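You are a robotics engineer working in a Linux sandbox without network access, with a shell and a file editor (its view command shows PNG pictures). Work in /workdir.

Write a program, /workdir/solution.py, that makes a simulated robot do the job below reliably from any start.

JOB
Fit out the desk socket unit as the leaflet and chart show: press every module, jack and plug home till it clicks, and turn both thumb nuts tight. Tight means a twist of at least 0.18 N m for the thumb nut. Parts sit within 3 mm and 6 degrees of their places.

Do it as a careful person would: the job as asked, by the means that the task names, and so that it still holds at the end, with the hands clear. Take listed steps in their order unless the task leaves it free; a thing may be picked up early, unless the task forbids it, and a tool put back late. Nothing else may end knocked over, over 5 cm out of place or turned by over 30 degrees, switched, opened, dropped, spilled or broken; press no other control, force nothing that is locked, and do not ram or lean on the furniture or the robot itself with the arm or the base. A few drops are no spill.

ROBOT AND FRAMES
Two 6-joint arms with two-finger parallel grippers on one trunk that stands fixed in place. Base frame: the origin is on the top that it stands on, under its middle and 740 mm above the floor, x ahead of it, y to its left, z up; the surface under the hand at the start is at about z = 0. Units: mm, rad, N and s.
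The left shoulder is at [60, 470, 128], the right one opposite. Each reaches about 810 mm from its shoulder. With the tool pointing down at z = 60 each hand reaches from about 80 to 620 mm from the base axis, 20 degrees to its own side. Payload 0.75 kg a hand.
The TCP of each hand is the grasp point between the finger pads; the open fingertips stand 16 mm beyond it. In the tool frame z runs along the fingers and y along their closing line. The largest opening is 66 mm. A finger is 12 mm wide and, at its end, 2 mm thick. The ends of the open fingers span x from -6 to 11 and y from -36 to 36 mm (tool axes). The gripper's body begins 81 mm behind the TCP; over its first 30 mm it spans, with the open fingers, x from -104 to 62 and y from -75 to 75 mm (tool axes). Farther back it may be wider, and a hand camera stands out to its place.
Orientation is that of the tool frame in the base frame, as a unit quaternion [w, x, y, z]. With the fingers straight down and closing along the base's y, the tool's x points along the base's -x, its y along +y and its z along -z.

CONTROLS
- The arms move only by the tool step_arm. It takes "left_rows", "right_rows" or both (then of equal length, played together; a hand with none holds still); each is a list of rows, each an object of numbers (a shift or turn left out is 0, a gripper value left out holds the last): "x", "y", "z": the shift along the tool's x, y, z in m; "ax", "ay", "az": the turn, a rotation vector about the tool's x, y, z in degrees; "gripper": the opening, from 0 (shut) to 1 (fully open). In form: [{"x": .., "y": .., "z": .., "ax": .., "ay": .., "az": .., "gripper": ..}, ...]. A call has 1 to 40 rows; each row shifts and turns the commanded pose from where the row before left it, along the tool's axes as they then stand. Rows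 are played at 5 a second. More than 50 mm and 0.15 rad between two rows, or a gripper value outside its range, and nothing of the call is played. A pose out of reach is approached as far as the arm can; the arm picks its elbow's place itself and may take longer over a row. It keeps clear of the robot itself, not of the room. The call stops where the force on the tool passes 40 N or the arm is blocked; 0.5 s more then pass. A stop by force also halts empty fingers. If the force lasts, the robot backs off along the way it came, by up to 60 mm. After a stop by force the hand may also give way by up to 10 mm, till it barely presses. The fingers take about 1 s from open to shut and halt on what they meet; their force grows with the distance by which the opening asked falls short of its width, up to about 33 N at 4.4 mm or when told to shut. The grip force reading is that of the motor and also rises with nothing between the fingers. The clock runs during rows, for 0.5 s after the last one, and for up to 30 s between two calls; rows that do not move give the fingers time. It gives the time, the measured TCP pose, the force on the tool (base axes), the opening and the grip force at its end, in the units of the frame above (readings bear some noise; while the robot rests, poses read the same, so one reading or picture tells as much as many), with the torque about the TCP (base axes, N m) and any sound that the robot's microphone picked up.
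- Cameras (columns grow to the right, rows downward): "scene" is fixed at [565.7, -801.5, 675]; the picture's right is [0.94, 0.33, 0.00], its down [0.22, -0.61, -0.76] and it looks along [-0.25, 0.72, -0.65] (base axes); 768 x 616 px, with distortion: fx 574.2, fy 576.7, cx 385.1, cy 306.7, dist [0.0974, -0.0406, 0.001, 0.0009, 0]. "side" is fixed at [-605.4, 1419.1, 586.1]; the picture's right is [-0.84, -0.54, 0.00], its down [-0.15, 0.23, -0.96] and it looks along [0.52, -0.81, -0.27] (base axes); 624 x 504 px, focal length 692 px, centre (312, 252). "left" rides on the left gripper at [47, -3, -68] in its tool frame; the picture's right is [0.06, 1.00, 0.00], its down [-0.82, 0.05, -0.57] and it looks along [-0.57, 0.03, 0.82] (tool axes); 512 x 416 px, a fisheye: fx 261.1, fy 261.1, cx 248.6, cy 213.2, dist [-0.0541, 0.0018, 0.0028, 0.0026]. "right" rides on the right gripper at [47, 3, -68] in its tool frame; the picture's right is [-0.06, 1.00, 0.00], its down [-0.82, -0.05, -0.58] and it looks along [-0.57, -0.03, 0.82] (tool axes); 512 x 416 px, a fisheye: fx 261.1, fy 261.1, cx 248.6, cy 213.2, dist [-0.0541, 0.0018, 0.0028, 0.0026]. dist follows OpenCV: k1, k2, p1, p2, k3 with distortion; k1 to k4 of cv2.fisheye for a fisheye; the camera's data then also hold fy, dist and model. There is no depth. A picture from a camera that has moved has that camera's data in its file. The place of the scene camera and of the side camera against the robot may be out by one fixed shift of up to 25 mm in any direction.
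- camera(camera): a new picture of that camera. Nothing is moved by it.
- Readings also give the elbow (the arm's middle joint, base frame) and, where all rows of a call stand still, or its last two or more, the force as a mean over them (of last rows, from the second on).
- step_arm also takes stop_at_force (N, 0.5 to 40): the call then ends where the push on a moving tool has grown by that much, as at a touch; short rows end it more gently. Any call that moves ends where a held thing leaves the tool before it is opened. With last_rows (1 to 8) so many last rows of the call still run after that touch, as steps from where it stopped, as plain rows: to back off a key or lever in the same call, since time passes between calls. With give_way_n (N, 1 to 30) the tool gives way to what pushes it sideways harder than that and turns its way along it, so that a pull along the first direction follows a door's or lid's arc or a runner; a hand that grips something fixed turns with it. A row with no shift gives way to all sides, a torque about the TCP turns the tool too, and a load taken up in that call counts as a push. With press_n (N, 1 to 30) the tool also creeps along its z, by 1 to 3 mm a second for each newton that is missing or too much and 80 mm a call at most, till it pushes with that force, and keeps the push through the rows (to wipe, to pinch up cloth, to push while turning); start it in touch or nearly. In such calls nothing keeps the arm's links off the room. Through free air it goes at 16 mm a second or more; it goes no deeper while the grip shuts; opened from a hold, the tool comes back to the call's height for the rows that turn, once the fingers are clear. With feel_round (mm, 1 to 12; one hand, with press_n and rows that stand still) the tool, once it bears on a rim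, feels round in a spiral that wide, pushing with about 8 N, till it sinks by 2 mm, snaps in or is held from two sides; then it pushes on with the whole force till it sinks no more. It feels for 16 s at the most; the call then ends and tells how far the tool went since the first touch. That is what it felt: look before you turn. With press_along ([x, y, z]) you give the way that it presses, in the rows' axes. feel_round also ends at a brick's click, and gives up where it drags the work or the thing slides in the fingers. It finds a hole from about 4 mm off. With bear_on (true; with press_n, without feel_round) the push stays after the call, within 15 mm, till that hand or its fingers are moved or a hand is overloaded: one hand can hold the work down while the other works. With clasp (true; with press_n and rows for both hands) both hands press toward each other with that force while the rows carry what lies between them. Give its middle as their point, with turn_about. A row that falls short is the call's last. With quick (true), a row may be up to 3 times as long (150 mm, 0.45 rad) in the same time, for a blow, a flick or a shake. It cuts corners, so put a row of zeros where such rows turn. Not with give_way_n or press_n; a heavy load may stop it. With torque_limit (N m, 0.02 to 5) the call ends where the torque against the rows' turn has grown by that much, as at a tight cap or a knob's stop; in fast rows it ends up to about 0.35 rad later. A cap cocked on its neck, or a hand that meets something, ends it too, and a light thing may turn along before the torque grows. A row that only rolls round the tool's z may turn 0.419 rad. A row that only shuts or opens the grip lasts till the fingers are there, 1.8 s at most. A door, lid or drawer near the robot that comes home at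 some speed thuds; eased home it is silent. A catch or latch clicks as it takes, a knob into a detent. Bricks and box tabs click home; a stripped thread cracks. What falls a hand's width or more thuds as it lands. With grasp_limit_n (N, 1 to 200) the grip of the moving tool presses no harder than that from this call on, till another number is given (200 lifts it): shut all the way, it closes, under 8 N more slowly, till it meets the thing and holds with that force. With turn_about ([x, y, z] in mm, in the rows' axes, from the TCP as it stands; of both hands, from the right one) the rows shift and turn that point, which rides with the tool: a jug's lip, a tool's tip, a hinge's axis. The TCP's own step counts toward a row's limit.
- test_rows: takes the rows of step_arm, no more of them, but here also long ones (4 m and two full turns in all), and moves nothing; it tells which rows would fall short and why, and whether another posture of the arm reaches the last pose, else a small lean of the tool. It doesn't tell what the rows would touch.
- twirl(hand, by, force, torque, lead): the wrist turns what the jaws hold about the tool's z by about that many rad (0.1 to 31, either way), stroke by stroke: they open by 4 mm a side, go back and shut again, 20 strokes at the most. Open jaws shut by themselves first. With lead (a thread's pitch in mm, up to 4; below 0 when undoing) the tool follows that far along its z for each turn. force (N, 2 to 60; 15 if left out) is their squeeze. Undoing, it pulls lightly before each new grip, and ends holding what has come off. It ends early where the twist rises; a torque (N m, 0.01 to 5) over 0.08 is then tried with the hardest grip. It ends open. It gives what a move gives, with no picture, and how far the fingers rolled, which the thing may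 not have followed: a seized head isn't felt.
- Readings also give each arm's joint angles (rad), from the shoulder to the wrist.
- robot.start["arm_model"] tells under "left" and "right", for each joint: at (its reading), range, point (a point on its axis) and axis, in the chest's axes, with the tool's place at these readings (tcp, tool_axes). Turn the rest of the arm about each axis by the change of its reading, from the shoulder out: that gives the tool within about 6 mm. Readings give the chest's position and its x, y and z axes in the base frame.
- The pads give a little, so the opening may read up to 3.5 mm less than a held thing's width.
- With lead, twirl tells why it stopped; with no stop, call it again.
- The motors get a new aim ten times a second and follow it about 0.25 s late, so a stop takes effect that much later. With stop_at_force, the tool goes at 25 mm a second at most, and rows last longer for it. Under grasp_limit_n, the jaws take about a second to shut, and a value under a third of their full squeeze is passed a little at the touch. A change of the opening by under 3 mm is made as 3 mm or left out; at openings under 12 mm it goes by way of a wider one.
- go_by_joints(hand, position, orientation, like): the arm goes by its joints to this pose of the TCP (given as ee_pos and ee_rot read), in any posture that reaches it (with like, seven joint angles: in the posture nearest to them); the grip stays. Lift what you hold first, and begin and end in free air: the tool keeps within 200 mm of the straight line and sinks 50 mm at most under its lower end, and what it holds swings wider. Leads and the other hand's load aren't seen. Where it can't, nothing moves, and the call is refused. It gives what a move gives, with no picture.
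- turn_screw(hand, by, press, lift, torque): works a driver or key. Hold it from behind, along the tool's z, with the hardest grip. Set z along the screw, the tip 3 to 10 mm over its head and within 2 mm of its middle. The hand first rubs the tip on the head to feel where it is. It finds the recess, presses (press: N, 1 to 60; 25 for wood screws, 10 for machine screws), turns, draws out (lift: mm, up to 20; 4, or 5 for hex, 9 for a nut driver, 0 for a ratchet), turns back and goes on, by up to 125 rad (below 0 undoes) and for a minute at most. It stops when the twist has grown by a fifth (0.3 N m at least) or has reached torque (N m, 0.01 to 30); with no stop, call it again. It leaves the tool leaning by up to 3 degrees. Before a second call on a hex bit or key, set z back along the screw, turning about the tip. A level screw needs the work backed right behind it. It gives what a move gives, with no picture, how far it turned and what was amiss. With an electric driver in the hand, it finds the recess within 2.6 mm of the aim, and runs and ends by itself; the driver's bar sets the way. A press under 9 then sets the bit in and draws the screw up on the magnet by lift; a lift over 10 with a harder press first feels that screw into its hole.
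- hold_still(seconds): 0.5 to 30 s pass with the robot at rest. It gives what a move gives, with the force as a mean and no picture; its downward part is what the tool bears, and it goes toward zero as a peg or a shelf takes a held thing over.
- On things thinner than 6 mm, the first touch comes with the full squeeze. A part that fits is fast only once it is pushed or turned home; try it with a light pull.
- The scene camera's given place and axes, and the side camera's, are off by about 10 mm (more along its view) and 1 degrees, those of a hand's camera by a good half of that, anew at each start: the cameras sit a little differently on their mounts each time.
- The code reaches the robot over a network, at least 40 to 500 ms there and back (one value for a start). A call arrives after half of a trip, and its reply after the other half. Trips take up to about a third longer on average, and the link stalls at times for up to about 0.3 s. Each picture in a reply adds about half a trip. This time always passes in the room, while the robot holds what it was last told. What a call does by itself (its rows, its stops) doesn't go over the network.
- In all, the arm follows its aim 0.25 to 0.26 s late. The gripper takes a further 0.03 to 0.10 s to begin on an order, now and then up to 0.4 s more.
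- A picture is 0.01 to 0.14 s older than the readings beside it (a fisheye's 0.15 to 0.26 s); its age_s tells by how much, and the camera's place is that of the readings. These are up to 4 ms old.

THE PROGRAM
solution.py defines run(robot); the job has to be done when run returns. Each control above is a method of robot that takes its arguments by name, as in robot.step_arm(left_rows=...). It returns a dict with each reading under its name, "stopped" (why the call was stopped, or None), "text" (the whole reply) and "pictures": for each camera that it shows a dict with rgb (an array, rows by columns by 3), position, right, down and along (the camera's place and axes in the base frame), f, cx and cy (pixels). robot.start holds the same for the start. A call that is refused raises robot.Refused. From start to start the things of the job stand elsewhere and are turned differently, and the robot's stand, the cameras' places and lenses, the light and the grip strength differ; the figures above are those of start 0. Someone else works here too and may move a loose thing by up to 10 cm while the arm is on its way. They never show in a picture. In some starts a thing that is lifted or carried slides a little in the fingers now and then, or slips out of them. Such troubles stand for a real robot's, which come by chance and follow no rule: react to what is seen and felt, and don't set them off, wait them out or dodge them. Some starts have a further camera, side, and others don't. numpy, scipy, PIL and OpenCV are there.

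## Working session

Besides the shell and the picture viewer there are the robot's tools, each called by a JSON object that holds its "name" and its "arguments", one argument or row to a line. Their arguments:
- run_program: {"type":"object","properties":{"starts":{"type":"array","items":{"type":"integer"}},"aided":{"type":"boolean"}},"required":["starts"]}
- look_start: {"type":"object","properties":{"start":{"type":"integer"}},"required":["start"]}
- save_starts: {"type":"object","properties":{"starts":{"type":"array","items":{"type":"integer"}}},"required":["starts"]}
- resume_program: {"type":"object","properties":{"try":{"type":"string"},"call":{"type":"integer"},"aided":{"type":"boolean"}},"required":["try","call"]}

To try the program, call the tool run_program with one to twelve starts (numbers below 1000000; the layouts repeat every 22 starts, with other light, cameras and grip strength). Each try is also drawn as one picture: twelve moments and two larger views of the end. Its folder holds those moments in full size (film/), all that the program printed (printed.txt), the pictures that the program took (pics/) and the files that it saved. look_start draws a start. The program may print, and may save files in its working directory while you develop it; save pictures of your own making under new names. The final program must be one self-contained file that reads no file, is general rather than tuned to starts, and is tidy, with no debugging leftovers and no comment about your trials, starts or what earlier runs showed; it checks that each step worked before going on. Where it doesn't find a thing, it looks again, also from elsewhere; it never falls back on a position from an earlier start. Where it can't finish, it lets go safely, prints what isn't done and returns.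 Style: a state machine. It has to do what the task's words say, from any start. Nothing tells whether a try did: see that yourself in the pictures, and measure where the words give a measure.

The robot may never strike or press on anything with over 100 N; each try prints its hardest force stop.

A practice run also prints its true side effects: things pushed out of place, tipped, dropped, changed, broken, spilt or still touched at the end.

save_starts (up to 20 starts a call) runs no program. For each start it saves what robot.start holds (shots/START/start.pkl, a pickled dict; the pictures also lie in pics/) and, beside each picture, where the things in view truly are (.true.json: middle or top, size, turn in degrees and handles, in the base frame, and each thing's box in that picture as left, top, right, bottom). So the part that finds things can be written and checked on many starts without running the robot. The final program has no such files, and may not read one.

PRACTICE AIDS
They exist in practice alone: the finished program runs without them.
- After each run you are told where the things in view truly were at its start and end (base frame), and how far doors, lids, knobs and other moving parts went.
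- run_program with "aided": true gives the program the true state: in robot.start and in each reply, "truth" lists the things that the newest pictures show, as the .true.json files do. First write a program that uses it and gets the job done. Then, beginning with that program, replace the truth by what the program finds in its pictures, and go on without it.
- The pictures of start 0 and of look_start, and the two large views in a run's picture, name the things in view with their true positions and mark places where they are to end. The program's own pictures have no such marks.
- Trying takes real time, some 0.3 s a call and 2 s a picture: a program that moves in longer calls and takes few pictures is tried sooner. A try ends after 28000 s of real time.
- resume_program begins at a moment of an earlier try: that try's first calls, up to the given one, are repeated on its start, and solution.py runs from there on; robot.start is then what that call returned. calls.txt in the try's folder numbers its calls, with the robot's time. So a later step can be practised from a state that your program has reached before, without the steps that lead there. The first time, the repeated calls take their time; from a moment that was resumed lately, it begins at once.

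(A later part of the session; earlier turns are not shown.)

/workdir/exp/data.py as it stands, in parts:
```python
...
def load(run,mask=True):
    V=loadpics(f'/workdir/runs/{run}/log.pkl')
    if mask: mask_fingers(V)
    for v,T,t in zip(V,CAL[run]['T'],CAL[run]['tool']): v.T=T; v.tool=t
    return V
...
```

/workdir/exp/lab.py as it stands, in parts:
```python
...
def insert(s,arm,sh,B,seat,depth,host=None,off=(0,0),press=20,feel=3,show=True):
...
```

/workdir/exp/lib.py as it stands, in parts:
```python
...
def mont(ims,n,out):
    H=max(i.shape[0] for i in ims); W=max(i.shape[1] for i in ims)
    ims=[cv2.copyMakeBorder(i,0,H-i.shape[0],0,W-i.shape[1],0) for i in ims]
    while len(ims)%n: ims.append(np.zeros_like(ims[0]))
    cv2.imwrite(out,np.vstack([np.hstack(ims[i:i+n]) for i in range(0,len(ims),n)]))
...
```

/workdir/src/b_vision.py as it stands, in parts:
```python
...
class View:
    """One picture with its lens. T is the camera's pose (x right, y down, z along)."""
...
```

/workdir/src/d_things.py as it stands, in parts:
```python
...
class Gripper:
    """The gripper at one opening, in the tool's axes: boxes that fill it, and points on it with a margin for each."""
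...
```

```bash
cd /workdir && cat src/c_arm.py src/d_things.py src/e_control.py
```

```text
# ---------------------------------------------------------------- the arms' geometry and its errors

SIDE = {"left": 1, "right": -1}
UPPER, FOREARM, WRIST = np.array([60.0, 0, 300]), 300.0, 199.75
JOINT_LOW = np.array([-1.12, -1.70, 0.30, -2.95, -1.72, -2.95])
JOINT_HIGH = np.array([1.32, 1.17, 2.65, 2.95, 2.10, 2.95])
USUAL = np.array([0.6, 0.3, 1.3, 0, 1.5, 0])
ERROR_SD = np.r_[np.radians([1.0, 1.0, 1.0, 2.0, 2.0, 2.0]), np.radians([0.01, 0.1, 0.15, 0.4, 0.5, 1.0]), np.radians([0.2] * 6),
                 [4, 4, 4], np.radians([0.5] * 3), [3, 3, 3], np.radians([0.45] * 3)]


def shoulder(hand):
    return np.array([60.0, 470.0 * SIDE[hand], 128.0])


def chain(hand, q):
    """A point on each joint's axis, the axes, and the tool's pose, for an arm without errors."""
    s, foot = -SIDE[hand], shoulder(hand)
    R0 = rot_z(s * q[0])
    elbow = foot + R0 @ rot_y(q[1]) @ UPPER
    R2 = R0 @ rot_y(q[1] + q[2])
    wrist = elbow + R2[:, 2] * FOREARM
    R3 = R2 @ rot_z(s * q[3])
    R = R3 @ rot_y(q[4]) @ rot_z(s * q[5])
    return (np.array([foot, foot, elbow, wrist, wrist, wrist]),
            np.array([s * EZ, R0[:, 1], R0[:, 1], s * R2[:, 2], R3[:, 1], s * R[:, 2]]), pose(wrist + R[:, 2] * WRIST, R))


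def forward(hand, q):
    return chain(hand, q)[2]


def backward(hand, T):
    """The joint angles (elbow up, wrist bent down) for a tool pose, or None."""
    s = -SIDE[hand]
    w = T[:3, 3] - T[:3, 2] * WRIST - shoulder(hand)
    upper, offset = math.hypot(UPPER[0], UPPER[2]), math.atan2(UPPER[0], UPPER[2])
    c = (w @ w - upper ** 2 - FOREARM ** 2) / (2 * upper * FOREARM)
    if abs(c) > 1:
        return None
    bend, swing = math.acos(c), math.atan2(w[1], w[0])
    lean = math.atan2(math.hypot(w[0], w[1]), w[2]) - math.atan2(FOREARM * math.sin(bend), upper + FOREARM * c)
    M = (rot_z(swing) @ rot_y(lean + bend)).T @ T[:3, :3]
    return np.array([s * swing, lean - offset, bend + offset, s * math.atan2(M[1, 2], M[0, 2]),
                     math.acos(min(1, max(-1, M[2, 2]))), s * math.atan2(M[2, 1], -M[2, 0])])


def weight_torques(points, axes, T):
    """Roughly what the arm's own weight asks of each joint, in N m."""
    centres = np.array([0.3 * points[1] + 0.7 * points[2], 0.45 * points[2] + 0.55 * points[3], apply(T, (-10, 0, -110))])
    loads = np.array([0.8, 1.0, 0.9]) * 9.81e-3 * (np.arange(6)[:, None] <= (1, 2, 5))
    levers = (loads[:, :, None] * (centres - points[:, None])).sum(1)
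    return levers[:, 0] * axes[:, 1] - levers[:, 1] * axes[:, 0]


class Geometry:
    """Where an arm's tool and camera truly are at given joint readings.

    The errors are each joint's offset, sag and scale, the stand's shift and turn, and those of the camera's mount."""

    def __init__(self, hand, mount):
        self.hand, self.given_mount = hand, mount
        self.set_errors(np.zeros(len(ERROR_SD)))

    def set_errors(self, x):
        self.errors = x
        self.stand = nudged(pose(shoulder(self.hand)), x[18:24]) @ pose(-shoulder(self.hand))
        self.unstand = inv(self.stand)
        self.mount = nudged(self.given_mount, x[24:30])

    def joint_error(self, q):
        x = self.errors
        return x[:6] + x[6:12] * weight_torques(*chain(self.hand, q)) + x[12:18] * (q - USUAL)

    def tool(self, q):
        return self.stand @ forward(self.hand, q + self.joint_error(q))

    def joints(self, T, exact=True):
        """The readings that put the tool at T, or None."""
        q = backward(self.hand, self.unstand @ T)
        if q is None:
            return None
        guess = q - self.errors[:6]
        return q - self.joint_error(q - self.joint_error(guess)) if exact else guess

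    def slopes(self, q, about):
        """The tool's pose, and how each error nudges a thing that rides with the camera at the point about."""
        load = weight_torques(*chain(self.hand, q))
        points, axes, T = chain(self.hand, q + self.joint_error(q))
        points, axes, T = apply(self.stand, points), axes @ self.stand[:3, :3].T, self.stand @ T

        def turning(axes, points):
            return np.vstack([np.cross(axes, about - points).T, axes.T])

        joints, tool_axes = turning(axes, points), T[:3, :3].T
        return T, np.hstack([joints, joints * load, joints * (q - USUAL), np.eye(6)[:, :3], turning(np.eye(3), points[0]),
                             np.vstack([tool_axes.T, np.zeros((3, 3))]), turning(tool_axes, (T @ self.mount)[:3, 3])])


def loosened(information, lever, shift, turn):
    """The information on a pose that remains if the camera, at lever from it, is unsure by shift (mm) and turn (degrees)."""
    carry = np.eye(6)
    carry[:3, 3:] = np.cross(np.eye(3), -np.asarray(lever, float)).T
    spread = carry @ np.linalg.inv(firm(shift, turn)) @ carry.T
    return np.linalg.inv(np.linalg.inv(information + 1e-6 * np.eye(6)) + spread)


class Calibration:
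    """Learns the errors of both arms, and at first the unit's place, from views of the unit and of the fingers."""

    def __init__(self, geometries, unit_pose):
        self.geometries, self.unit, self.unit_free = geometries, unit_pose, True
        self.sightings = {hand: [] for hand in HANDS}
        self.mounts = {}

    def add(self, view, fit):
        information = loosened(fit.information * 0.25, view.T[:3, 3] - fit.T[:3, 3], 0.2, 0.06)
        kept = self.sightings[view.hand]
        kept.append((view.q, inv(view.T) @ fit.T, information))
        if len(kept) > 50:
            del kept[12]

    def solve(self, rounds=1):
        n = len(ERROR_SD)
        for _ in range(rounds):
            H = np.diag(np.r_[1 / ERROR_SD ** 2, 1 / ERROR_SD ** 2, np.full(3, 1e-4 if self.unit_free else 1e12)])
            g = -H @ np.r_[self.geometries["left"].errors, self.geometries["right"].errors, 0, 0, 0]
            for k, hand in enumerate(HANDS):
                geometry, own = self.geometries[hand], np.r_[k * n:k * n + n, 2 * n:2 * n + 3]
                for q, seen, information in self.sightings[hand]:
                    T, J = geometry.slopes(q, self.unit[:3, 3])
                    J = np.c_[J, -np.eye(6)[:, (0, 1, 5)]]
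                    r = difference(self.unit, T @ geometry.mount @ seen)
                    trust = 1 / (1 + r @ information @ r / 40)
                    H[np.ix_(own, own)] += J.T @ information @ J * trust
                    g[own] += J.T @ information @ r * trust
                if hand in self.mounts:
                    mount, information = self.mounts[hand]
                    own = slice(k * n + 24, k * n + 30)
                    H[own, own] += information
                    g[own] += information @ difference(mount, geometry.mount)
            step = np.linalg.solve(H, g)
            for k, hand in enumerate(HANDS):
                self.geometries[hand].set_errors(self.geometries[hand].errors + step[k * n:k * n + n])
            self.unit = nudged(self.unit, np.r_[step[-3:-1], 0, 0, 0, step[-1]])


# ---------------------------------------------------------------- the gripper

OPENING = 66.0
TIP = np.array([2.5, 0, 14.5])


def finger_section(z, width):
    """The x and y that a finger spans at a given z of the tool."""
    back = TIP[2] - z
    inner = width / 2 + 0.1 * back
    return (-2.7 - 0.366 * min(back, 66), 7.7 + 0.19 * back if back < 54 else 26.0,
            inner, inner + min(2.0 + 0.32 * max(back, 0), 16.5))


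def finger_shape(width):
    """The edges of both fingers that the hand's own camera sees."""
    shape = Shape(1.5)
    for side in (-1, 1):
        def at(x, z, out=0.0):
            return x, side * (width / 2 + 1.51 - 0.1 * z + out), z

        for a, b in (((7.6, 14.5), (-2.6, 14.5)), ((-2.6, 14.5), (-25.3, -47.6)), ((1.2, -3.9), (9.2, -44.7)),
                     ((9.2, -44.7), (18.1, -54.1)), ((15.8, -57.2), (-0.9, -57.1)), ((7.6, 14.5, 1.9), (13.2, -14.8, 9.8))):
            shape.edge(at(*a), at(*b), -side * EY)
        for x in (10.8, -1.3, -13.4):
            shape.outline([at(x + math.cos(a), -63.4 + math.sin(a)) for a in np.arange(8) * math.pi / 4], -side * EY)
    shape.solid((0, 0, -201), (1, 1, -200))
    return shape.done()


BODY_BOXES = np.array([[(-26, -76, -112), (26, 76, -77)], [(-106, -24, -138), (-56, 24, -81)], [(-60, -26, -132), (-20, 26, -97)],
                       [(24, -10, -92), (62, 10, -64)], [(-40, -36, -170), (28, 36, -105)], [(-36, -36, -232), (36, 36, -165)]], float)


def surface(box, pitch):
    """Points on the faces of a box."""
    axes = [np.linspace(lo, hi, int((hi - lo) / pitch) + 2) for lo, hi in box.T]
    grid = np.stack(np.meshgrid(*axes), -1).reshape(-1, 3)
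    return grid[((grid == box[0]) | (grid == box[1])).any(1)]


class Gripper:
    """The gripper at one opening, in the tool's axes: boxes that fill it, and points on it with a margin for each."""

    made = {}

    def __init__(self, width):
        levels = (TIP[2] + 0.8, 12, 9, 5.5, 2, -2, -7, -12, -18, -25, -32, -40, -50, -60, -70, -81)
        boxes, points = [], []
        for z0, z1 in zip(levels, levels[1:]):
            x0, x1, y0, y1 = finger_section(z0, width)
            ring = surface(np.array([(x0, y0, z0), (x1, y1, z0)]), 4 + 0.1 * (TIP[2] - z0))
            ring = np.unique(ring[np.isin(ring[:, 0], (x0, x1)) | np.isin(ring[:, 1], (y0, y1))], axis=0)
            points += [ring, ring * (1, -1, 1)]
            x0, x1, y0, y1 = finger_section((z0 + z1) / 2, width)
            boxes += [[(x0, y0, z1), (x1, y1, z0)], [(x0, -y1, z1), (x1, -y0, z0)]]
        fingers, body = np.concatenate(points), np.concatenate([surface(box, 24) for box in BODY_BOXES])
        self.points = np.concatenate([fingers, body])
        self.margins = np.r_[0.02 * (TIP[2] - fingers[:, 2]), np.full(len(body), 6.0)]
        self.boxes = self.cores = np.concatenate([boxes, BODY_BOXES])
        self.lo, self.hi = self.boxes[:, 0].min(0), self.boxes[:, 1].max(0)

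    @classmethod
    def at(cls, width):
        width = round(width)
        if width not in cls.made:
            cls.made[width] = cls(width)
        return cls.made[width]


def mask_own_fingers(view, mount, width):
    """Strike out the pixels that the hand's own fingers fill."""
    levels = (14.5, 4, -8, -20, -30, -39, -40, -56, -75)
    for side in (-1, 1):
        for pair in zip(levels, levels[1:]):
            rings = []
            for z in pair:
                x0, x1, y0, y1 = finger_section(z, width)
                rings.append(surface(np.array([(x0, y0, z), (x1, y1 + 1, z)]), 8) * (1, side, 1))
            hull = cv2.convexHull(np.round(view.pixels(apply(inv(mount), np.concatenate(rings)))).astype(np.int32))
            cv2.fillConvexPoly(view.free, hull, 0)
            cv2.polylines(view.free, [hull], True, 0, 4)


# ---------------------------------------------------------------- the unit and its parts, in the unit's axes

HOUSING_TOP, BAY, PITCH = 38.0, 44.3, 48.0
RACK_X, RACK_TOP = -110.0, 23.8
STUD_Y, STUD_TOP = 186.2, 62.1
FRAME_X = 100.0
MODULE_TOP, JACK_TOP = HOUSING_TOP + 12, HOUSING_TOP + 23


def bay_y(number):
    return PITCH * (4 - number)


def unit_shape():
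    """The housing and the rack, which are screwed to the table."""
    shape = Shape(3)
    shape.block(60, 405.2, 0, HOUSING_TOP, skip=("-z",), solid=False)
    shape.solid((-30, -202.6, 0), (30, 202.6, 4))
    for number in range(1, 8):
        shape.rectangle(0, bay_y(number), HOUSING_TOP, BAY, BAY)
        if number < 7:
            shape.solid((-30, bay_y(number + 1) + BAY / 2, 0), (30, bay_y(number) - BAY / 2, HOUSING_TOP))
    for side in (-1, 1):
        for lo, hi in (((BAY / 2, -202.6, 0), (30, 202.6, HOUSING_TOP)), ((-30, bay_y(1) + BAY / 2, 0), (30, 202.6, HOUSING_TOP)),
                       ((-12, 202, 0), (12, 226, 5))):
            shape.solid(*np.sort(np.array([lo, hi]) * (side, side, 1), axis=0))
        shape.solid(*np.sort(np.array([(RACK_X - 12, 245 * side, 0), (RACK_X + 12, 269 * side, 5)]), axis=0))
        shape.cylinder(0, side * STUD_Y, HOUSING_TOP, STUD_TOP, 4.8, rims=(1,))
    shape.box((RACK_X - 16, -245, 0), (RACK_X + 16, 245, RACK_TOP), skip=("-z",))
    for k in range(4):
        shape.rectangle(RACK_X, 75 + 50 * k, RACK_TOP, 15.6, 16.9)
    shape.rectangle(RACK_X, -30, RACK_TOP, 5.6, 14.5)
    for y in (-132.8, -151.8, -207.8, -226.8):
        shape.circle(RACK_X, y, RACK_TOP, 5.5)
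    return shape.done()


def frame_shape():
    shape = Shape(3)
    shape.block(58.2, 406, 0, 10, skip=("-z",), solid=False)
    shape.rectangle(0, 0, 10, 47.9, 336)
    for side in (-1, 1):
        shape.circle(0, side * STUD_Y, 10, 6, weight=2)
        for lo, hi in (((24, -203, 0), (29.1, 203, 10)), ((-29.1, 168, 0), (29.1, 203, 10))):
            shape.solid(*np.sort(np.array([lo, hi]) * (side, side, 1), axis=0))
    return shape.done()


def module_shape(face):
    shape = Shape(2.5)
    shape.block(42.7, 42.7, 2, 30, skip=("+z",), solid=False)
    shape.solid((-21.4, -21.4, 0), (21.4, 21.4, 30))
    shape.block(46.8, 46.8, 30, 42)
    for side in (-1, 1):
        if face == "socket":
            shape.circle(0, 9.5 * side, 42, 4.6)
        elif face == "usb":
            shape.rectangle(11.5 * side, 0, 42, 5.1, 12.5)
        elif face == "carrier":
            shape.rectangle(11.5 * side, 0, 42, 15.3, 16.8)
    if face == "socket":
        shape.circle(0, 0, 42, 38.2, weight=0.6)
    if face == "rocker":
        shape.outline([(-11.5, -8.3, 47.5), (11.9, -8.3, 44), (11.9, 8.3, 44), (-11.5, 8.3, 47.5)], EZ, 0.6)
        shape.solid((-11.5, -8.3, 42), (11.9, 8.3, 48), inset=2.0)
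    return shape.done()


def jack_shape(port):
    shape = Shape(1.5)
    shape.block(13.9, 15.6, 1, 18, skip=("+z", "-z"), solid=False)
    shape.block(13.9, 15.6, 0, 3, skip=("+z",), radius=1, solid=False)
    shape.solid((-7, -7.8, 0), (7, 7.8, 18), inset=0.5)
    shape.block(17.8, 20.7, 18, 28.8)
    if len(port) == 2:
        shape.rectangle(0, 0, 28.8, *port)
    else:
        shape.circle(0, 0, 28.8, *port)
    return shape.done()


def dongle_shape(tongue, body, radius):
    """tongue and body are each (thickness, width, height of the upper end)."""
    shape = Shape(1.5)
    shape.block(*tongue[:2], 0, tongue[2], skip=("+z",))
    shape.block(*body[:2], tongue[2], body[2], radius=radius)
    return shape.done()


def with_pins(shape, length):
    for y in (-9.5, 9.5):
        shape.cylinder(0, y, 1.5, length, 4, rims=())
        shape.edge((0, y - 1, 0), (0, y + 1, 0), EX, -EX)
        shape.solid((-1, y - 1, 0), (1, y + 1, 2))
    return shape.done()


def charger_shape():
    shape = Shape(2)
    shape.block(22.8, 35.8, 18.5, 62.6, radius=3)
    return with_pins(shape, 18.5)


def plug_shape():
    shape = Shape(2)
    shape.cylinder(0, 0, 17.9, 20.5, 35.7)
    shape.block(5.8, 23.6, 19, 35, skip=("-z",), radius=1.5)
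    return with_pins(shape, 17.9)


def nut_shape():
    shape = Shape(1.5)
    shape.cylinder(0, 0, 1.5, 13.8, 24.7)
    shape.circle(0, 0, 13.8, 6.1, weight=2)
    shape.solid((-8, -8, 0), (8, 8, 2))
    return shape.done()


# ---------------------------------------------------------------- moving the arms

class Trouble(Exception):
    """A step did not go as it should."""


def friction(hand, q):
    """How far each joint hangs from its command, and how far it trails it when it moves (rad)."""
    load = weight_torques(*chain(hand, q))[1]
    return np.array([0, 1 + 2 * load, 7, 0, 0, 0]) / 1000, np.array([2.3, 2 + 1.3 * abs(load), 8.5, 2, 3, 2.3]) / 1000


class Arm:
    """One arm: its readings, and the command that it is believed to hold."""

    def __init__(self, hand, start):
        self.hand = hand
        self.offset, self.offset_sums = np.zeros(6), (np.eye(6) * 0.02, np.zeros(6))
        self.read(start)
        self.geometry = Geometry(hand, inv(forward(hand, self.q)) @ View(start["pictures"][hand]).T)
        self.command = self.q.copy()
        self.load, self.grasp = None, None

    def read(self, reply):
        angles = np.delete(reply[self.hand + "_joint angles"], 2)
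        self.reading = pose(reply[self.hand + "_ee_pos"], forward(self.hand, angles)[:3, :3])
        self.q = backward(self.hand, shifted(self.reading, self.offset[:3] + self.reading[:3, :3] @ self.offset[3:]))
        self.width, self.squeeze = reply[self.hand + "_width"], reply[self.hand + "_finger_force"]
        self.force, self.torque = np.array(reply[self.hand + "_ft_force"]), np.array(reply[self.hand + "_torque"])

    def read_picture(self, view):
        """Take the finer pose that comes with a picture, and learn how the plain readings differ from it."""
        T = view.T @ inv(self.geometry.given_mount)
        self.q = backward(self.hand, T)
        A, gap = np.c_[np.eye(3), T[:3, :3]], T[:3, 3] - self.reading[:3, 3]
        if norm(gap - A @ self.offset) < 4:
            self.offset_sums = self.offset_sums[0] + A.T @ A, self.offset_sums[1] + A.T @ gap
            self.offset = np.linalg.solve(*self.offset_sums)

    @property
    def tool(self):
        return self.geometry.tool(self.q)

    def joints(self, T):
        q = self.geometry.joints(T)
        if q is None:
            raise Trouble("a pose is out of reach")
        return q

    def line(self, A, B, step=10.0):
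        """Joint angles along the straight way between two tool poses."""
        d = difference(B, A)
        n = max(1, math.ceil(max(norm(d[:3]) / step, norm(d[3:]) / (step * 0.006))))
        return [self.joints(nudged(A, d * i / n)) for i in range(1, n + 1)]

    def sweep(self, stops, pace=1.0):
        """Joint angles from here through the stops, each within one row of the last, slower at both ends."""
        way, last = [], self.q
        for stop in stops:
            way += [last + (stop - last) * k for k in np.linspace(0, 1, 2 + int(np.abs(stop - last).max() / 0.02))[1:]]
            last = stop
        way = np.array([self.q] + way)
        poses = [forward(self.hand, q) for q in way]
        lengths = [max(norm(B[:3, 3] - A[:3, 3]) / 36, norm(B[:3, :3] - A[:3, :3]) / 1.414 / 0.12, 1e-6) for A, B in zip(poses, poses[1:])]
        along = np.r_[0, np.cumsum(lengths)] / pace
        steps = np.r_[0.6, np.ones(max(0, math.ceil(along[-1] - 1.45))), 0.6, 0.25]
        marks = np.cumsum(steps) / steps.sum() * along[-1]
        return list(np.array([np.interp(marks, along, column) for column in way.T]).T)

    def commands(self, way, rest=1, relax=True):
        """The commands that make the joints follow a way despite their friction, ending with that friction relaxed."""
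        lean, last, out = np.zeros(6), self.q, []
        for q in way:
            lean = np.clip(lean + (q - last) / 0.0015, -1, 1)
            hang, trail = friction(self.hand, q)
            out.append(q - hang + trail * lean)
            last = q
        return out + out[-1:] * rest + [last - hang] * relax

    def rows(self, commands):
        """Rows of step_arm that lead through the commands; a step too long for one row is split."""
        rows, here = [], forward(self.hand, self.command)
        for command in commands:
            goal = forward(self.hand, command)
            d = difference(goal, here)
            n = max(1, math.ceil(norm(d[:3]) / 49), math.ceil(norm(d[3:]) / 0.148))
            for _ in range(n):
                then = nudged(here, d / n)
                step = inv(here) @ then
                rows.append(dict(zip(("x", "y", "z", "ax", "ay", "az"),
                                     np.r_[step[:3, 3] / 1000, np.degrees(log_rot(step[:3, :3]))].tolist())))
                here = then
        self.command = commands[-1] if commands else self.command
        return rows


class Body:
    """The robot's calls, with both arms' readings kept up to date."""

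    def __init__(self, robot):
        self.robot = robot
        self.arms = {hand: Arm(hand, robot.start) for hand in HANDS}
        self.text, self.stopped, self.time = "", None, robot.start["t"]

    def call(self, name, **arguments):
        try:
            reply = getattr(self.robot, name)(**arguments)
        except self.robot.Refused as refusal:
            raise Trouble(f"the robot refused: {refusal}") from None
        for arm in self.arms.values():
            arm.read(reply)
        self.text, self.stopped, self.time = self.text + reply["text"], reply["stopped"], reply["t"]
        return reply

    def play(self, commands, widths=None, **options):
        """Play each arm's commands together. Returns whether all ran to their end."""
        rows = {arm: arm.rows(own) for arm, own in commands.items()}
        count = max(map(len, rows.values()))
        for arm, own in rows.items():
            own += [{"x": 0.0} for _ in range(count - len(own))]
            if widths and arm in widths:
                own[0]["gripper"] = min(1.0, widths[arm] / OPENING)
        self.text = ""
        for i in range(0, count, 40):
            self.call("step_arm", **{arm.hand + "_rows": own[i:i + 40] for arm, own in rows.items()}, **options)
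            if self.stopped or "out of reach" in self.text:
                for arm in rows:
                    arm.command = arm.q.copy()
                return False
        return True

    def follow(self, ways, widths=None, rest=1, **options):
        """Follow ways through free air, and learn from where the arms come to rest."""
        if not self.play({arm: arm.commands(way, rest) for arm, way in ways.items()}, widths, **options):
            raise Trouble(f"a move was cut short: {self.stopped or 'out of reach'}")
        for arm, way in ways.items():
            arm.command = arm.command + arm.q - way[-1]

    def approach(self, arm, T, back, tolerance, tries=3):
        """Come to T from back (a shift), always in the same way, until the tool rests within the tolerance."""
        way = arm.line(shifted(T, back), T, norm(back) / 3 + 0.01)
        start = arm.joints(shifted(T, back))
        change = way[-1] - start
        start = way[-1] - np.where(change < -0.002, -1, 1) * np.maximum(np.abs(change), 0.005)
        way = [start + (way[-1] - start) * k for k in (0.4, 0.75, 1.0)]
        for _ in range(tries):
            self.follow({arm: arm.sweep([start])[1:] + way})
            if norm(arm.tool[:3, 3] - T[:3, 3]) < tolerance:
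                break

    def look(self, arm):
        view = View(self.robot.camera(camera=arm.hand)["pictures"][arm.hand])
        geometry = arm.geometry
        arm.read_picture(view)
        view.hand, view.q, view.opening, view.tool = arm.hand, arm.q, arm.width, arm.tool
        view.T = view.tool @ geometry.mount
        view.unmasked = view.free.copy()
        mask_own_fingers(view, geometry.mount, arm.width)
        return view
```

```bash
cd /workdir && cat exp/lib.py exp/lab.py solution.py; cat runs/012_start0/log.txt | head -60
```

```text
import glob,pickle,time,sys,os
for _f in sorted(glob.glob('/workdir/src/[a-y]_*.py')): exec(compile(open(_f).read(),_f,'exec'))
np.set_printoptions(suppress=True,linewidth=200,precision=2)
def tool(p,yaw=0,tilt=0,roll=0): return pose(p,rot_z(rad(yaw))@rot_y(rad(tilt))@rot_x(rad(roll))@DOWN)
def overlay(v,items,s=2,box=None,gamma=1.0,rot=False,mask=False):
    im=v.rgb[:,:,::-1].copy()
    if gamma!=1: im=(255*(im/255.)**gamma).astype(np.uint8)
    if mask: im[cv2.morphologyEx(v.free,cv2.MORPH_GRADIENT,np.ones((2,2),np.uint8))>0]=(255,0,0)
    x0,y0=0,0
    if box is not None:
        x0,y0,x1,y1=[int(b) for b in box]; im=cv2.copyMakeBorder(im,600,600,600,600,0)[y0+600:y1+600,x0+600:x1+600]
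    im=cv2.resize(im,None,fx=s,fy=s,interpolation=cv2.INTER_CUBIC if s>1 else cv2.INTER_AREA)
    for k,(sh,T) in enumerate(items):
        idx=seen_points(v,sh,T,[it for j,it in enumerate(items) if j!=k],most=5000) if hasattr(sh,'n1') else slice(None)
        for u in (v.project(apply(T,sh.points[idx]))-(x0,y0)+0.5)*s-0.5:
            cv2.circle(im,(int(u[0]*16),int(u[1]*16)),10 if s<4 else 14,[(0,255,0),(255,0,255),(0,255,255),(255,255,0)][k%4],-1,cv2.LINE_AA,4)
    return cv2.rotate(im,cv2.ROTATE_180) if rot else im
def zoom(v,p,r,items=(),size=300,gamma=.6,**kw):
    c=v.project(p); k=norm(v.project(p+v.T[:3,0]*r)-c); k=min(max(int(k),8),250)
    return cv2.resize(overlay(v,list(items),size/2/k,(int(c[0])-k,int(c[1])-k,int(c[0])+k,int(c[1])+k),gamma=gamma,rot=True,**kw),(size,size))
def mont(ims,n,out):
    H=max(i.shape[0] for i in ims); W=max(i.shape[1] for i in ims)
    ims=[cv2.copyMakeBorder(i,0,H-i.shape[0],0,W-i.shape[1],0) for i in ims]
    while len(ims)%n: ims.append(np.zeros_like(ims[0]))
    cv2.imwrite(out,np.vstack([np.hstack(ims[i:i+n]) for i in range(0,len(ims),n)]))
def extra(text): return ' | '.join(l for l in text.split('\n') if l.strip() and not re.match(r'(t:|stops so far|left_|right_|chest|(left|right) joints allow)',l))
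from lib import *
UNIT=unit_shape()
def locate(v,sh,U,rng=30):
    idx=seen_points(v,sh,U,most=200)
    if len(idx)<30: return Fit(U)
    c=apply(U,sh.points[idx]).mean(0); res=[]
    for a in (-6,-3,0,3,6):
        for dx in np.arange(-rng,rng+1,15):
            for dy in np.arange(-rng,rng+1,15):
                res.append(scan(v,sh,pose(c+(dx,dy,0),rot_z(rad(a)))@pose(-c)@U,idx,10))
    res.sort(key=lambda r:-r[0])
    return max((fit_shape([v],sh,T,firm(30,6),reaches=(10,7,5,3,2)) for _,T in res[:5]),key=lambda f:f.score)
class Lab(Body):
    def __init__(s,robot,U):
        super().__init__(robot); s.cal=Calibration({h:a.geometry for h,a in s.arms.items()},U); s.ims=[]; s.n=0; s.views=[]; s.out=open('log.txt','w')
        s.L,s.R=s.arms['left'],s.arms['right']
    def p(s,*a): print('%d %.0f'%(s.n,s.time),*a,file=s.out,flush=True)
    def call(s,name,**k):
        s.n+=1; r=super().call(name,**k); e=extra(r['text'])
        if e or r['stopped']: s.p('  TEXT',e,'STOP',r['stopped'])
        return r
    def look(s,arm,tag=''):
        s.n+=1; v=super().look(arm); s.views.append((tag,cv2.imencode('.png',v.rgb)[1],{k:x for k,x in v.__dict__.items() if k not in('rgb','tone','free','unmasked')})); return v
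    def state(s): return dict(arms={h:a.__dict__ for h,a in s.arms.items()},cal=s.cal)
    def save(s,name='state'):
        pickle.dump(s.state(),open(name+'.pkl','wb')); s.p('saved',name)
    def restore(s,path):
        d=pickle.load(open(path,'rb')); s.cal=d['cal']
        for h,a in s.arms.items(): q=a.q; a.__dict__.update(d['arms'][h])
    def finish(s):
        pickle.dump(s.views,open('views.pkl','wb'))
        if s.ims: mont(s.ims,5,'mont.png')
    def hop(s,arm,T,z=150,**k):
        C=arm.tool; P=[shifted(C,EZ*max(0,z-C[2,3])),shifted(T,EZ*max(0,z-T[2,3])),T]
        s.follow({arm:arm.sweep([q for q in map(arm.geometry.joints,P) if q is not None])},**k)
    def calibrate(s):
        y0=s.cal.unit[1,3]; x0=s.cal.unit[0,3]
        for h,g in SIDE.items(): s.hop(s.arms[h],tool((260,g*380,220)))
        for h,g in SIDE.items():
            arm=s.arms[h]; W=[]
            for p,yaw,tilt in [((-45,110,170),0,0),((-15,140,150),-80,0),((-15,120,150),50,10),((-85,60,130),-30,-15),((30,170,130),20,15),((-95,200,200),-100,-20)]:
                s.hop(arm,tool((x0+p[0],g*p[1]+y0,p[2]),g*yaw,tilt),0); v=s.look(arm,'cal'); f=locate(v,UNIT,s.cal.unit,30 if len(W)<2 else 15); W.append(v)
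                if f.score>.55: s.cal.add(v,f); s.cal.solve(3)
                s.p(h,'cal %.2f'%f.score)
            M=arm.geometry.mount
            for v in W: v.T=M; v.free=v.unmasked
            F=finger_shape(arm.width)
            f=max((fit_shape(W[:3],F,pose(d),firm(4,.6),reaches=(9,5,3,2),anchor=np.eye(4)) for d in [(0,0,0),(0,0,3),(0,0,-3),(2,0,0),(-2,0,0)]),key=lambda f:f.score)
            s.cal.mounts[h]=(inv(f.T)@M,firm(.25,.15)); s.p('fingers %.2f'%f.score,f.T[:3,3],np.degrees(log_rot(f.T[:3,:3])))
            s.cal.solve(3); s.hop(arm,tool((260,g*380,220)))
        s.cal.unit_free=False; s.U=s.cal.unit; s.p('unit',s.U[:3,3])
    def lying(s,sh,R):
        c=sh.corners@R.T; m=R@sh.middle; return pose((-m[0],-m[1],-c[:,2].min()),R)
    def find(s,v,sh,p,R,yaws=range(0,360,10),r=24):
        B=s.lying(sh,R); res=[]
        for a in yaws:
            T=pose((p[0],p[1],0),rot_z(rad(a)))@B; idx=seen_points(v,sh,T,most=120)
            if len(idx)>10: res.append(scan(v,sh,T,idx,r))
        res.sort(key=lambda r:-r[0])
        return max((fit_shape([v],sh,T,firm((5,5,.7),(1,1,10)),reaches=(7,5,3,2)) for _,T in res[:6]),key=lambda f:f.score)
    def show(s,v,items,p=None,r=45): s.ims.append(zoom(v,apply(items[0][1],items[0][0].middle) if p is None else p,r,items))
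    def grip(s,arm,w,n=4): s.play({arm:[arm.command]*n},{arm:w}); s.p('grip',arm.width,arm.squeeze)
    def err(s,arm,T): d=difference(arm.tool,T); return np.r_[d[:3],np.degrees(d[3:])]
def grasp_at(point,closing,approach):
    """tool pose whose finger tips' middle is at point"""
    y,z=unit(closing),unit(approach); R=np.array([np.cross(y,z),y,z]).T
    return pose(point-R@TIP,R)
def best_flip(arm,Ts):
    return min(Ts,key=lambda T:(lambda q:9 if q is None else abs(q[5]))(arm.geometry.joints(T)))
def pick(s,arm,sh,p,R,yaws,point,axis,opening=66,z=85,appr=None):
    s.hop(arm,tool((p[0],p[1],z)),widths={arm:opening}); v=s.look(arm); f=s.find(v,sh,p,R,yaws); P=f.T
    gs=lambda P:[grasp_at(apply(P,point),g*P[:3,axis],-EZ+P[:3,axis]*P[2,axis]) for g in (1,-1)]
    G=best_flip(arm,gs(P)); H=shifted(G,EZ*22); s.hop(arm,H,z)
    v=s.look(arm); f=fit_shape([v],sh,P,firm((3,3,1),(1,1,3))); s.p('refit %.2f'%f.score,f.T[:3,3]); P=f.T
    G=min(gs(P),key=lambda T:norm(T-G))
    s.follow({arm:arm.line(arm.tool,G,7)}); s.p('down err',s.err(arm,G)); s.grip(arm,0); A=inv(arm.tool)@P
    s.follow({arm:arm.line(arm.tool,shifted(G,EZ*70),20)}); v=s.look(arm)
    f=fit_shape([v],sh,v.tool@A,firm((2,1,1.5),(1,5,1),v.tool[:3,:3])); B=inv(v.tool)@f.T; d=difference(B,A); s.p('in hand %.2f'%f.score,d[:3],np.degrees(d[3:]),arm.width); s.show(v,[(sh,f.T)],r=sh.radius*1.2)
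    return B
def insert(s,arm,sh,B,seat,depth,host=None,off=(0,0),press=20,feel=3,show=True):
    seat=min([seat,seat@pose(R=rot_z(np.pi))],key=lambda S:(lambda q:9 if q is None else abs(q[5]))(arm.geometry.joints(S@inv(B))))
    s.hop(arm,shifted(seat,EZ*(depth+10))@inv(B),130)
    v=s.look(arm); f=fit_shape([v],sh,v.tool@B,firm((1,.5,1),(.5,2,.5),v.tool[:3,:3])); B=inv(v.tool)@f.T
    hs,H0=host or (UNIT,s.U)
    u=fit_shape([v],hs,H0,firm((1,1,.6),(.15,.15,.15 if host is None else 2)),[(sh,f.T)]); S=u.T@inv(H0)@seat; s.p('hover %.2f %.2f'%(f.score,u.score),(S-seat)[:3,3])
    if show: s.show(v,[(sh,f.T),(hs,u.T)],r=sh.radius*1.6)
    over=shifted(S,EZ*(depth+2)+(*off,0))@inv(B); s.follow({arm:arm.line(arm.tool,over,3)}); s.p('over',(arm.tool@B)[:3,3]-S[:3,3],arm.force)
    t=s.time; s.play({arm:[arm.command]*3},press_n=press,feel_round=feel); s.p('felt %.1f s'%(s.time-t),(arm.tool@B)[:3,3]-S[:3,3],arm.force,arm.width)
    return B,S,u
def check(s,arm,sh,B,S,hs,u,opening=66):
    arm.command=arm.q-friction(arm.hand,arm.q)[0]
    s.grip(arm,opening); P=arm.tool@B; s.follow({arm:arm.line(arm.tool,shifted(arm.tool,EZ*40),20)}); s.p('up',arm.tool[:3,3],arm.force)
    v=s.look(arm); u2=fit_shape([v],hs,u.T,firm(.6,.15),[(sh,P)]); f=max((fit_shape([v],sh,shifted(P,EZ*dz),firm(3,2),[(hs,u2.T)]) for dz in (0,4,8)),key=lambda f:f.score); d=difference(f.T,u2.T@inv(u.T)@S); s.p('after %.2f'%f.score,d[:3],np.degrees(d[3:])); s.show(v,[(sh,f.T),(hs,u2.T)],r=sh.radius*1.6)
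    return f.T
import sys; sys.path.insert(0,'/workdir/exp')
from lab import *
def run(robot):
    s=Lab(robot,pose((345,-15,0)))
    try:
        s.calibrate(); s.save('cal'); s.p(s.L.offset,s.R.offset)
        W=lambda x,y: apply(s.U,(x-345,y+15,0))
        for arm,face,p,bay,off in ((s.R,'carrier',(453,-371),5,(0,0)),(s.R,'socket',(464,-457),3,(1.5,0)),(s.L,'socket',(434,233),2,(1.5,1.5)),(s.L,'carrier',(415,333),1,(0,0))):
            sh=module_shape(face); B=pick(s,arm,sh,W(*p),np.eye(3),range(0,180,10),(0,0,32.5),0)
            if bay==3: bay=7
            B,S,u=insert(s,arm,sh,B,s.U@pose((0,bay_y(bay),8)),30,off=off,press=22,show=False); check(s,arm,sh,B,S,UNIT,u)
            s.hop(arm,tool((260,380*SIDE[arm.hand],220))); s.save('bay%d'%bay)
    finally: s.finish()
4 10 left cal 0.68
6 16 left cal 0.70
8 22 left cal 0.77
10 28 left cal 0.64
12 32 left cal 0.81
14 38 left cal 0.67
14 38 fingers 0.73 [ 1.41 -0.92  0.4 ] [ 0.14 -0.4  -0.08]
17 48 right cal 0.62
19 53 right cal 0.72
21 60 right cal 0.69
23 65 right cal 0.69
25 70 right cal 0.76
27 76 right cal 0.66
27 76 fingers 0.71 [1.21 1.66 1.27] [-0.02 -0.22 -0.26]
28 82 unit [345.2  -10.84   0.  ]
28 82 saved cal
28 82 [ 0.1  -1.04  1.85 -0.26  1.06  1.72] [ 0.15  1.12  0.76 -0.2  -1.29  0.99]
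32 90 refit 0.66 [ 457.34 -364.41    0.72]
33 93 down err [-1.3  -0.83 -0.39 -0.11  0.24 -0.36]
34 95 grip 45.7 32.8
36 98 in hand 0.66 [-0.48  1.05 -0.01] [ 0.08 -0.2   0.23] 45.7
38 103 hover 0.59 0.71 [-0.53  0.66 -0.96]
39 105 over [ 0.07 -2.15 32.17] [ 0.2 -0.4 -1.9]
40 112   TEXT the right tool went since the first touch: [-1.6, 0.3, -30.5] | heard: snap | stopped in row 3 (right hand): it sank and bears again, or is held from two sides; the commanded pose is now the measured one STOP stopped in row 3 (right hand): it sank and bears again, or is held from two sides; the commanded pose is now the measured one
40 112 felt 7.0 s [ 0.41  1.29 -0.68] [2.5 0.8 6. ] 45.7
41 114 grip 65.9 0.1
42 116 up [346.39 -59.55  90.74] [-0.6 -0.9 -0.7]
43 116 after 0.74 [ 0.7  -0.04 -0.13] [-0.53 -1.08 -0.01]
44 122 saved bay5
48 130 refit 0.64 [ 469.8  -450.75    0.28]
49 133 down err [-0.78  0.54 -0.46  0.03  0.17  0.03]
50 135 grip 46.1 32.5
52 137 in hand 0.62 [-0.17  1.67 -0.2 ] [ 0.05 -0.05 -0.15] 46.1
54 142 hover 0.54 0.61 [-0.17  0.72  0.03]
55 146 over [ 1.58  0.02 32.06] [ 0.3  0.6 -1.1]
56 164   TEXT the right tool went since the first touch: [0.2, 1.4, 0.1] STOP None
56 164 felt 18.1 s [ 3.35  3.24 29.77] [ -7.9 -10.6  10.6] 46.1
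57 166 grip 65.9 0.1
58 168 up [ 352.04 -143.66  110.25] [ 1.   0.1 -0.4]
59 168 after 0.19 [ 2.53  5.71 27.48] [ 0.61 -0.56 -0.38]
60 173 saved bay7
64 180 refit 0.62 [432.4  237.49   0.74]
65 183 down err [ 0.81  0.22 -0.05  0.19 -0.13 -0.17]
66 185 grip 46.1 32.2
68 188 in hand 0.52 [ 0.34 -0.23  0.25] [-0.01  0.42  0.11] 46.1
70 192 hover 0.48 0.57 [-0.09 -1.09  0.2 ]
71 196 over [-0.6   0.94 31.35] [-0.8  0.8 -0.3]
72 202   TEXT the left tool went since the first touch: [-0.8, 0.7, -29.5] | heard: snap | stopped in row 3 (left hand): it sank and bears again, or is held from two sides; the commanded pose is now the measured one STOP stopped in row 3 (left hand): it sank and bears again, or is held from two sides; the commanded pose is now the measured one
72 202 felt 6.1 s [-0.53  0.33  0.06] [0.1 0.7 2.5] 46.1
73 204 grip 65.9 0.0
74 206 up [345.1   79.77  90.71] [ 0.4 -1.  -0.3]
75 206 after 0.65 [-0.17 -0.11  0.57] [-0.53  0.07 -0.03]
76 211 saved bay2
80 219 refit 0.66 [412.16 337.37   0.51]
81 222 down err [0.44 0.95 0.21 0.16 0.15 0.14]
82 224 grip 45.7 32.6
84 227 in hand 0.49 [-0.15 -0.04 -0.38] [ 0.23 -0.16  0.12] 45.7
86 231 hover 0.58 0.52 [-0.2  -0.42  0.04]
87 234 over [ 0.6   1.57 31.53] [-2.7  2.3 -2.5]
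88 245   TEXT the left tool went since the first touch: [-3.5, 0.9, -31.2] | stopped in row 3 (left hand): it sank and bears again, or is held from two sides; the commanded pose is now the measured one STOP stopped in row 3 (left hand): it sank and bears again, or is held from two sides; the commanded pose is now the measured one
```

View /workdir/start0/pics/000_scene.png

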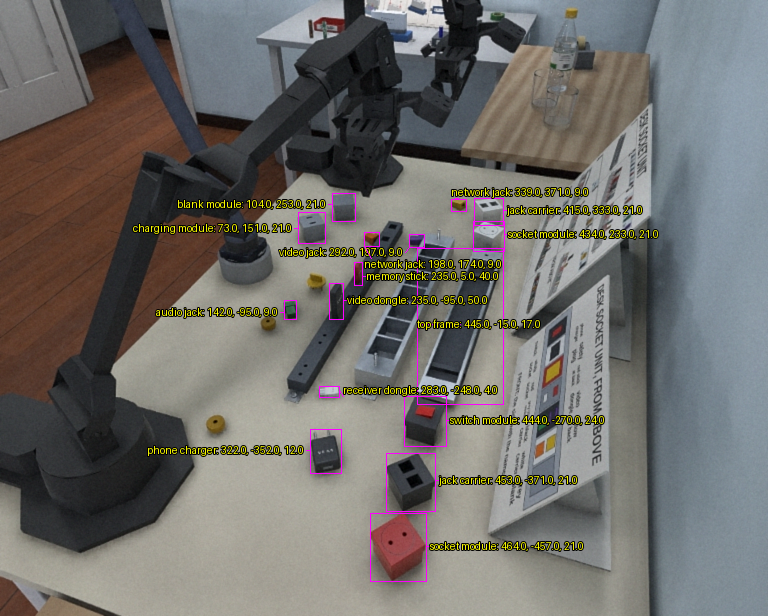

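```bash
cd /workdir && ls shots/1 shots/1/pics && python - <<'E'
import json,pickle,numpy as np
d=pickle.load(open('shots/1/start.pkl','rb'))
print(d.keys()); print(d['text'][:1500])
t=json.load(open('shots/1/pics/000_scene.true.json')) if True else None
print(json.dumps(t)[:1500])
E
```

```text
shots/1:
pics
start.pkl

shots/1/pics:
000_left.json
000_left.png
000_left.true.json
000_right.json
000_right.png
000_right.true.json
000_scene.json
000_scene.png
000_scene.true.json
000_side.json
000_side.png
000_side.true.json
dict_keys(['stopped', 'text', 't', 'left_ee_pos', 'left_ee_rot', 'left_ft_force', 'left_torque', 'left_width', 'left_finger_force', 'left_joint angles', 'left_elbow', 'right_ee_pos', 'right_ee_rot', 'right_ft_force', 'right_torque', 'right_width', 'right_finger_force', 'right_joint angles', 'right_elbow', 'chest position', 'chest axes', 'pictures', 'arm_model'])
t: 0.0
left_ee_pos: [319.7, 149.2, 257.8]
left_ee_rot: [-0.004, 0.002, 1.0, 0.006]
left_ft_force: [0.2, 0.0, 0.0]
left_torque: [-0.01, 0.01, 0.01]
left_width: 66.0
left_finger_force: 0.1
left_joint angles: [0.89, 0.206, 0.0, 1.206, 0.0, 1.745, 0.885]
left_elbow: [134.9, 377.1, 409.7]
right_ee_pos: [345.3, -71.3, 233.9]
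right_ee_rot: [-0.005, -0.003, 1.0, -0.007]
right_ft_force: [-0.5, -0.6, -0.3]
right_torque: [0.01, -0.04, -0.03]
right_width: 66.0
right_finger_force: 0.0
right_joint angles: [0.949, 0.534, 0.0, 0.773, 0.002, 1.85, 0.944]
right_elbow: [178.9, -304.1, 356.0]
chest position: [-0.0, 0.1, 127.9]
chest axes: [[1.0, 0.0, 0.0], [0.0, 1.0, 0.0], [0.0, 0.0, 1.0]]
{"time_s": 0.0, "things": [{"name": "top frame", "centre": [445.0, -15.0, 17.0], "size": [406.0, 58.0, 10.0], "yaw": -90.0, "tilt": 0, "foot_top_z": [12.0, 22.0], "box": [399, 229, 486, 390]}, {"name": "switch module", "centre": [256.0, -467.0, 24.0], "size": [47.0, 47.0, 48.0], "yaw": -109.0, "tilt": 0, "foot_top_z": [0.0, 48.0], "box": [208, 456, 260, 512]}, {"name": "socket module", "centre": [293.0, 339.0, 21.0], "size": [47.0, 47.0, 42.0], "yaw": 134.0, "tilt": 0, "foot_top_z": [0.0, 42.0], "box": [413, 166, 439, 194]}, {"name": "socket module", "centre": [353.0, -508.0, 21.0], "size": [47.0, 47.0, 42.0], "yaw": -53.0, "tilt": 0, "foot_top_z": [0.0, 42.0], "box": [261, 507, 305, 564]}, {"name": "charging module", "centre": [428.0, 439.0, 21.0], "size": [47.0, 47.0, 42.0], "yaw": 77.0, "tilt": 0, "foot_top_z": [0.0, 42.0], "box": [477, 153, 504, 182]}, {"name": "jack carrier", "centre": [276.0, -346.0, 21.0], "size": [47.0, 47.0, 42.0], "yaw": -108.0, "tilt": 0, "foot_top_z": [0.0, 42.0], "box": [264, 392, 309, 440]}, {"name": "jack carrier", "centre": [327.0, 461.0, 21.0], "size": [47.0, 47.0, 42.0], "yaw": 166.0, "tilt": 0, "foot_top_z": [0.0, 42.0]}, {"name": "blank module", "centre": [423.0, 232.0, 21.0], "size": [47.0, 47.0, 42.0], "yaw": -6.0, "tilt": 0, "foot_top_z": [0.0, 42.0], "box": [454, 202, 482, 232]}, {"name": "network jack", "centre": [178.0, 63.0, 9.0], "size": [21.0, 18.0, 29.0], "yaw": 136.0, "tilt":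 84, "foot_top_z": [-2.0, 19.0], "box": [327, 238, 343
```

```bash
cd /workdir && python - <<'E'
import sys; sys.path.insert(0,'exp')
from lib import *
ims=[]
for s in range(0,22):
    d=pickle.load(open(f'shots/{s}/start.pkl','rb')); v=View(d['pictures']['scene'])
    ims.append(cv2.resize(v.rgb[:,:,::-1],None,fx=.4,fy=.4,interpolation=cv2.INTER_AREA))
mont(ims,5,'v/a.png')
E
```

```text
(no output)
```

View /workdir/v/a.png

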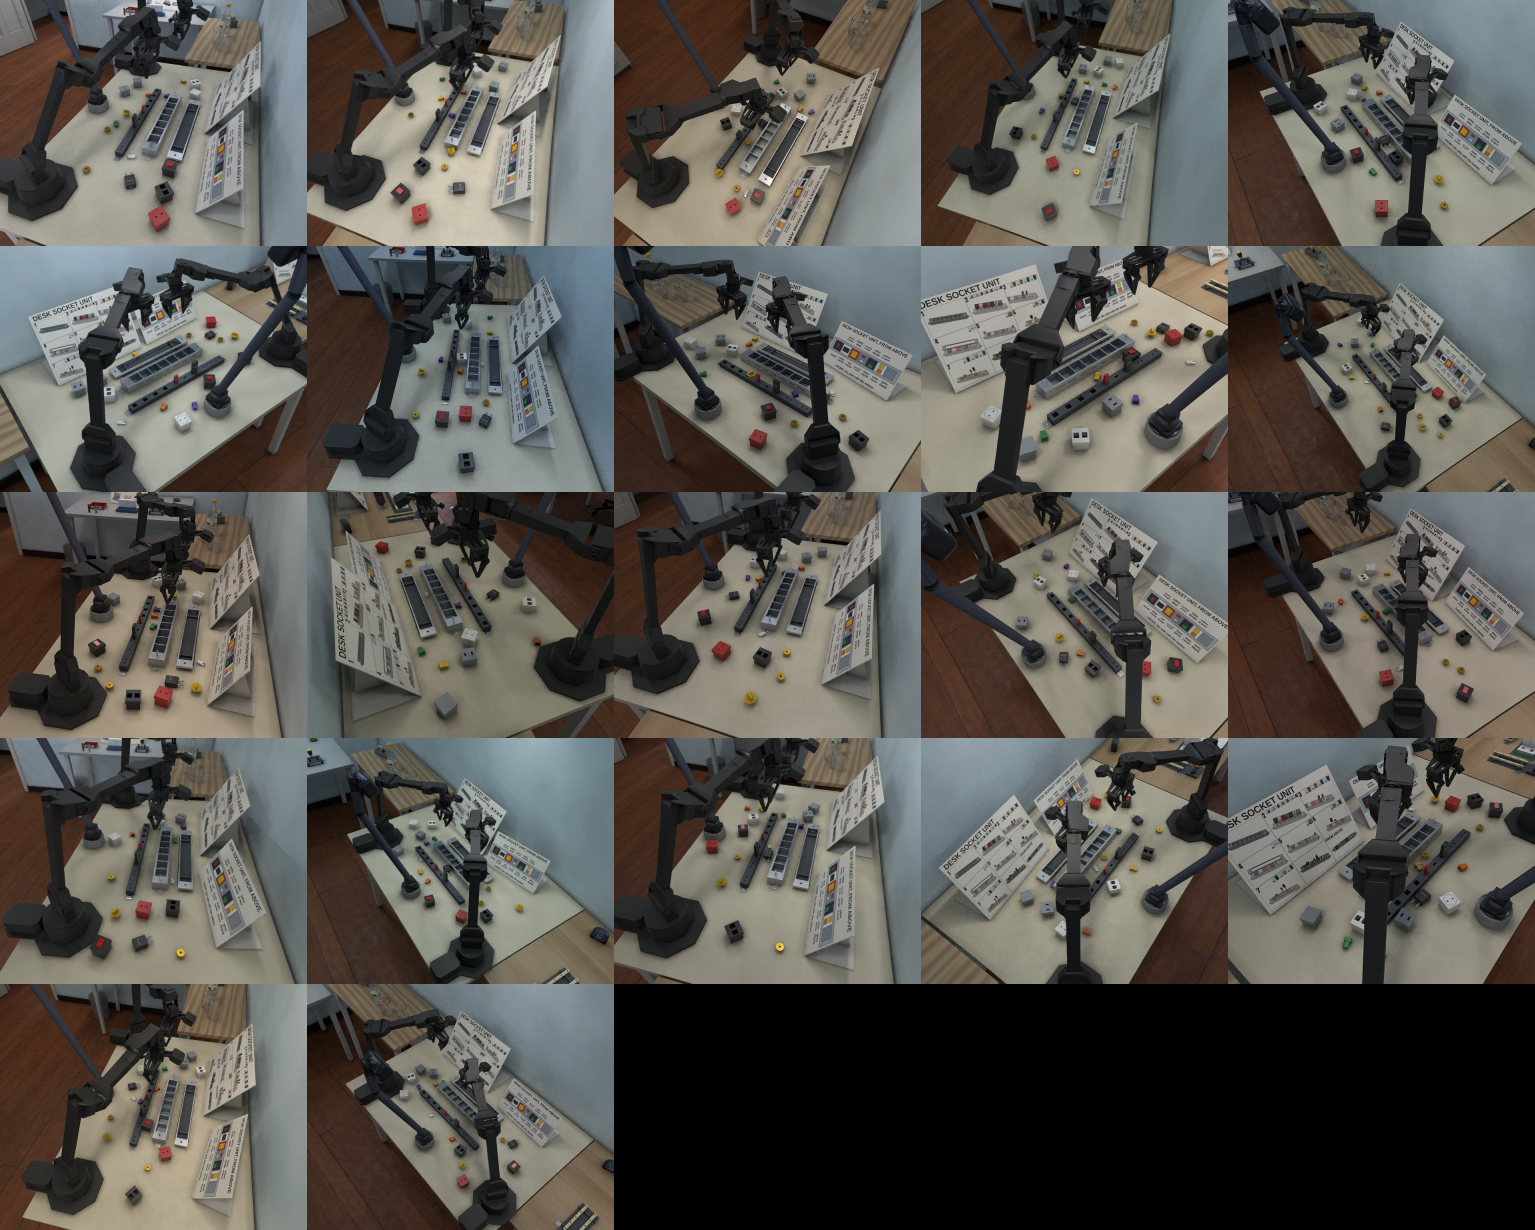

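```bash
cd /workdir && python - <<'E'
import sys; sys.path.insert(0,'exp')
from lib import *
d=pickle.load(open('shots/0/start.pkl','rb'))
for j in d['arm_model']['left']['joints'] if 'joints' in d['arm_model']['left'] else d['arm_model']['left']: print(j)
print(len(Gripper.at(30).points))
E
grep -h -o "joints allow.*" runs/*/printed.txt | sort | uniq -c | sort -rn | head -5; grep -rh -i "itself\|collid\|clear" runs/*/printed.txt runs/*/log.txt | cut -c1-300 | sort | uniq | head
```

```text
at
range
point
axis
slides
tcp
tool_axes
706
      1 joints allow a turn about the tool's z of: [3.665, -2.269]
      1 joints allow a turn about the tool's z of", 'chest position', 'chest axes', 'truth', 'pictures'])
"left hand would fall short: row 2 (row 2: the arm would meet the robot's body; short by 18.0 mm and 0.017 rad; no clear posture reaches the last pose from here)" 0.35
"left hand would fall short: row 2 (row 2: the arm would meet the robot's body; short by 20.0 mm and 0.07 rad; no clear posture reaches the last pose from here; it does with the tool turned by [-0.052, 0.262, 0.0] rad about the base axes)" 0.37
"left hand would fall short: row 2 (row 2: the arm would meet the robot's body; short by 50.0 mm and 0.14 rad; no clear posture reaches the last pose from here; it does with the tool turned by [-0.052, 0.262, 0.0] rad about the base axes)" 0.38
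"left hand would fall short: row 2 (row 2: the arm would meet the robot's body; short by 92.0 mm and 0.244 rad; no clear posture reaches the last pose from here; it does with the tool turned by [0.0, 0.524, 0.0] rad about the base axes)" 0.3
"left hand would fall short: row 4 (row 4: the arm would meet the robot's body; short by 49.0 mm and 0.436 rad; no clear posture reaches the last pose from here; it does with the tool turned by [0.0, 0.262, 0.0] rad about the base axes)" 0.36
"left hand would fall short: row 6 (row 6: the arm would meet the robot's body; short by 3.0 mm and 0.052 rad; no clear posture reaches the last pose from here; it does with the tool turned by [-0.262, -0.017, 0.017] rad about the base axes)" 0.5
```

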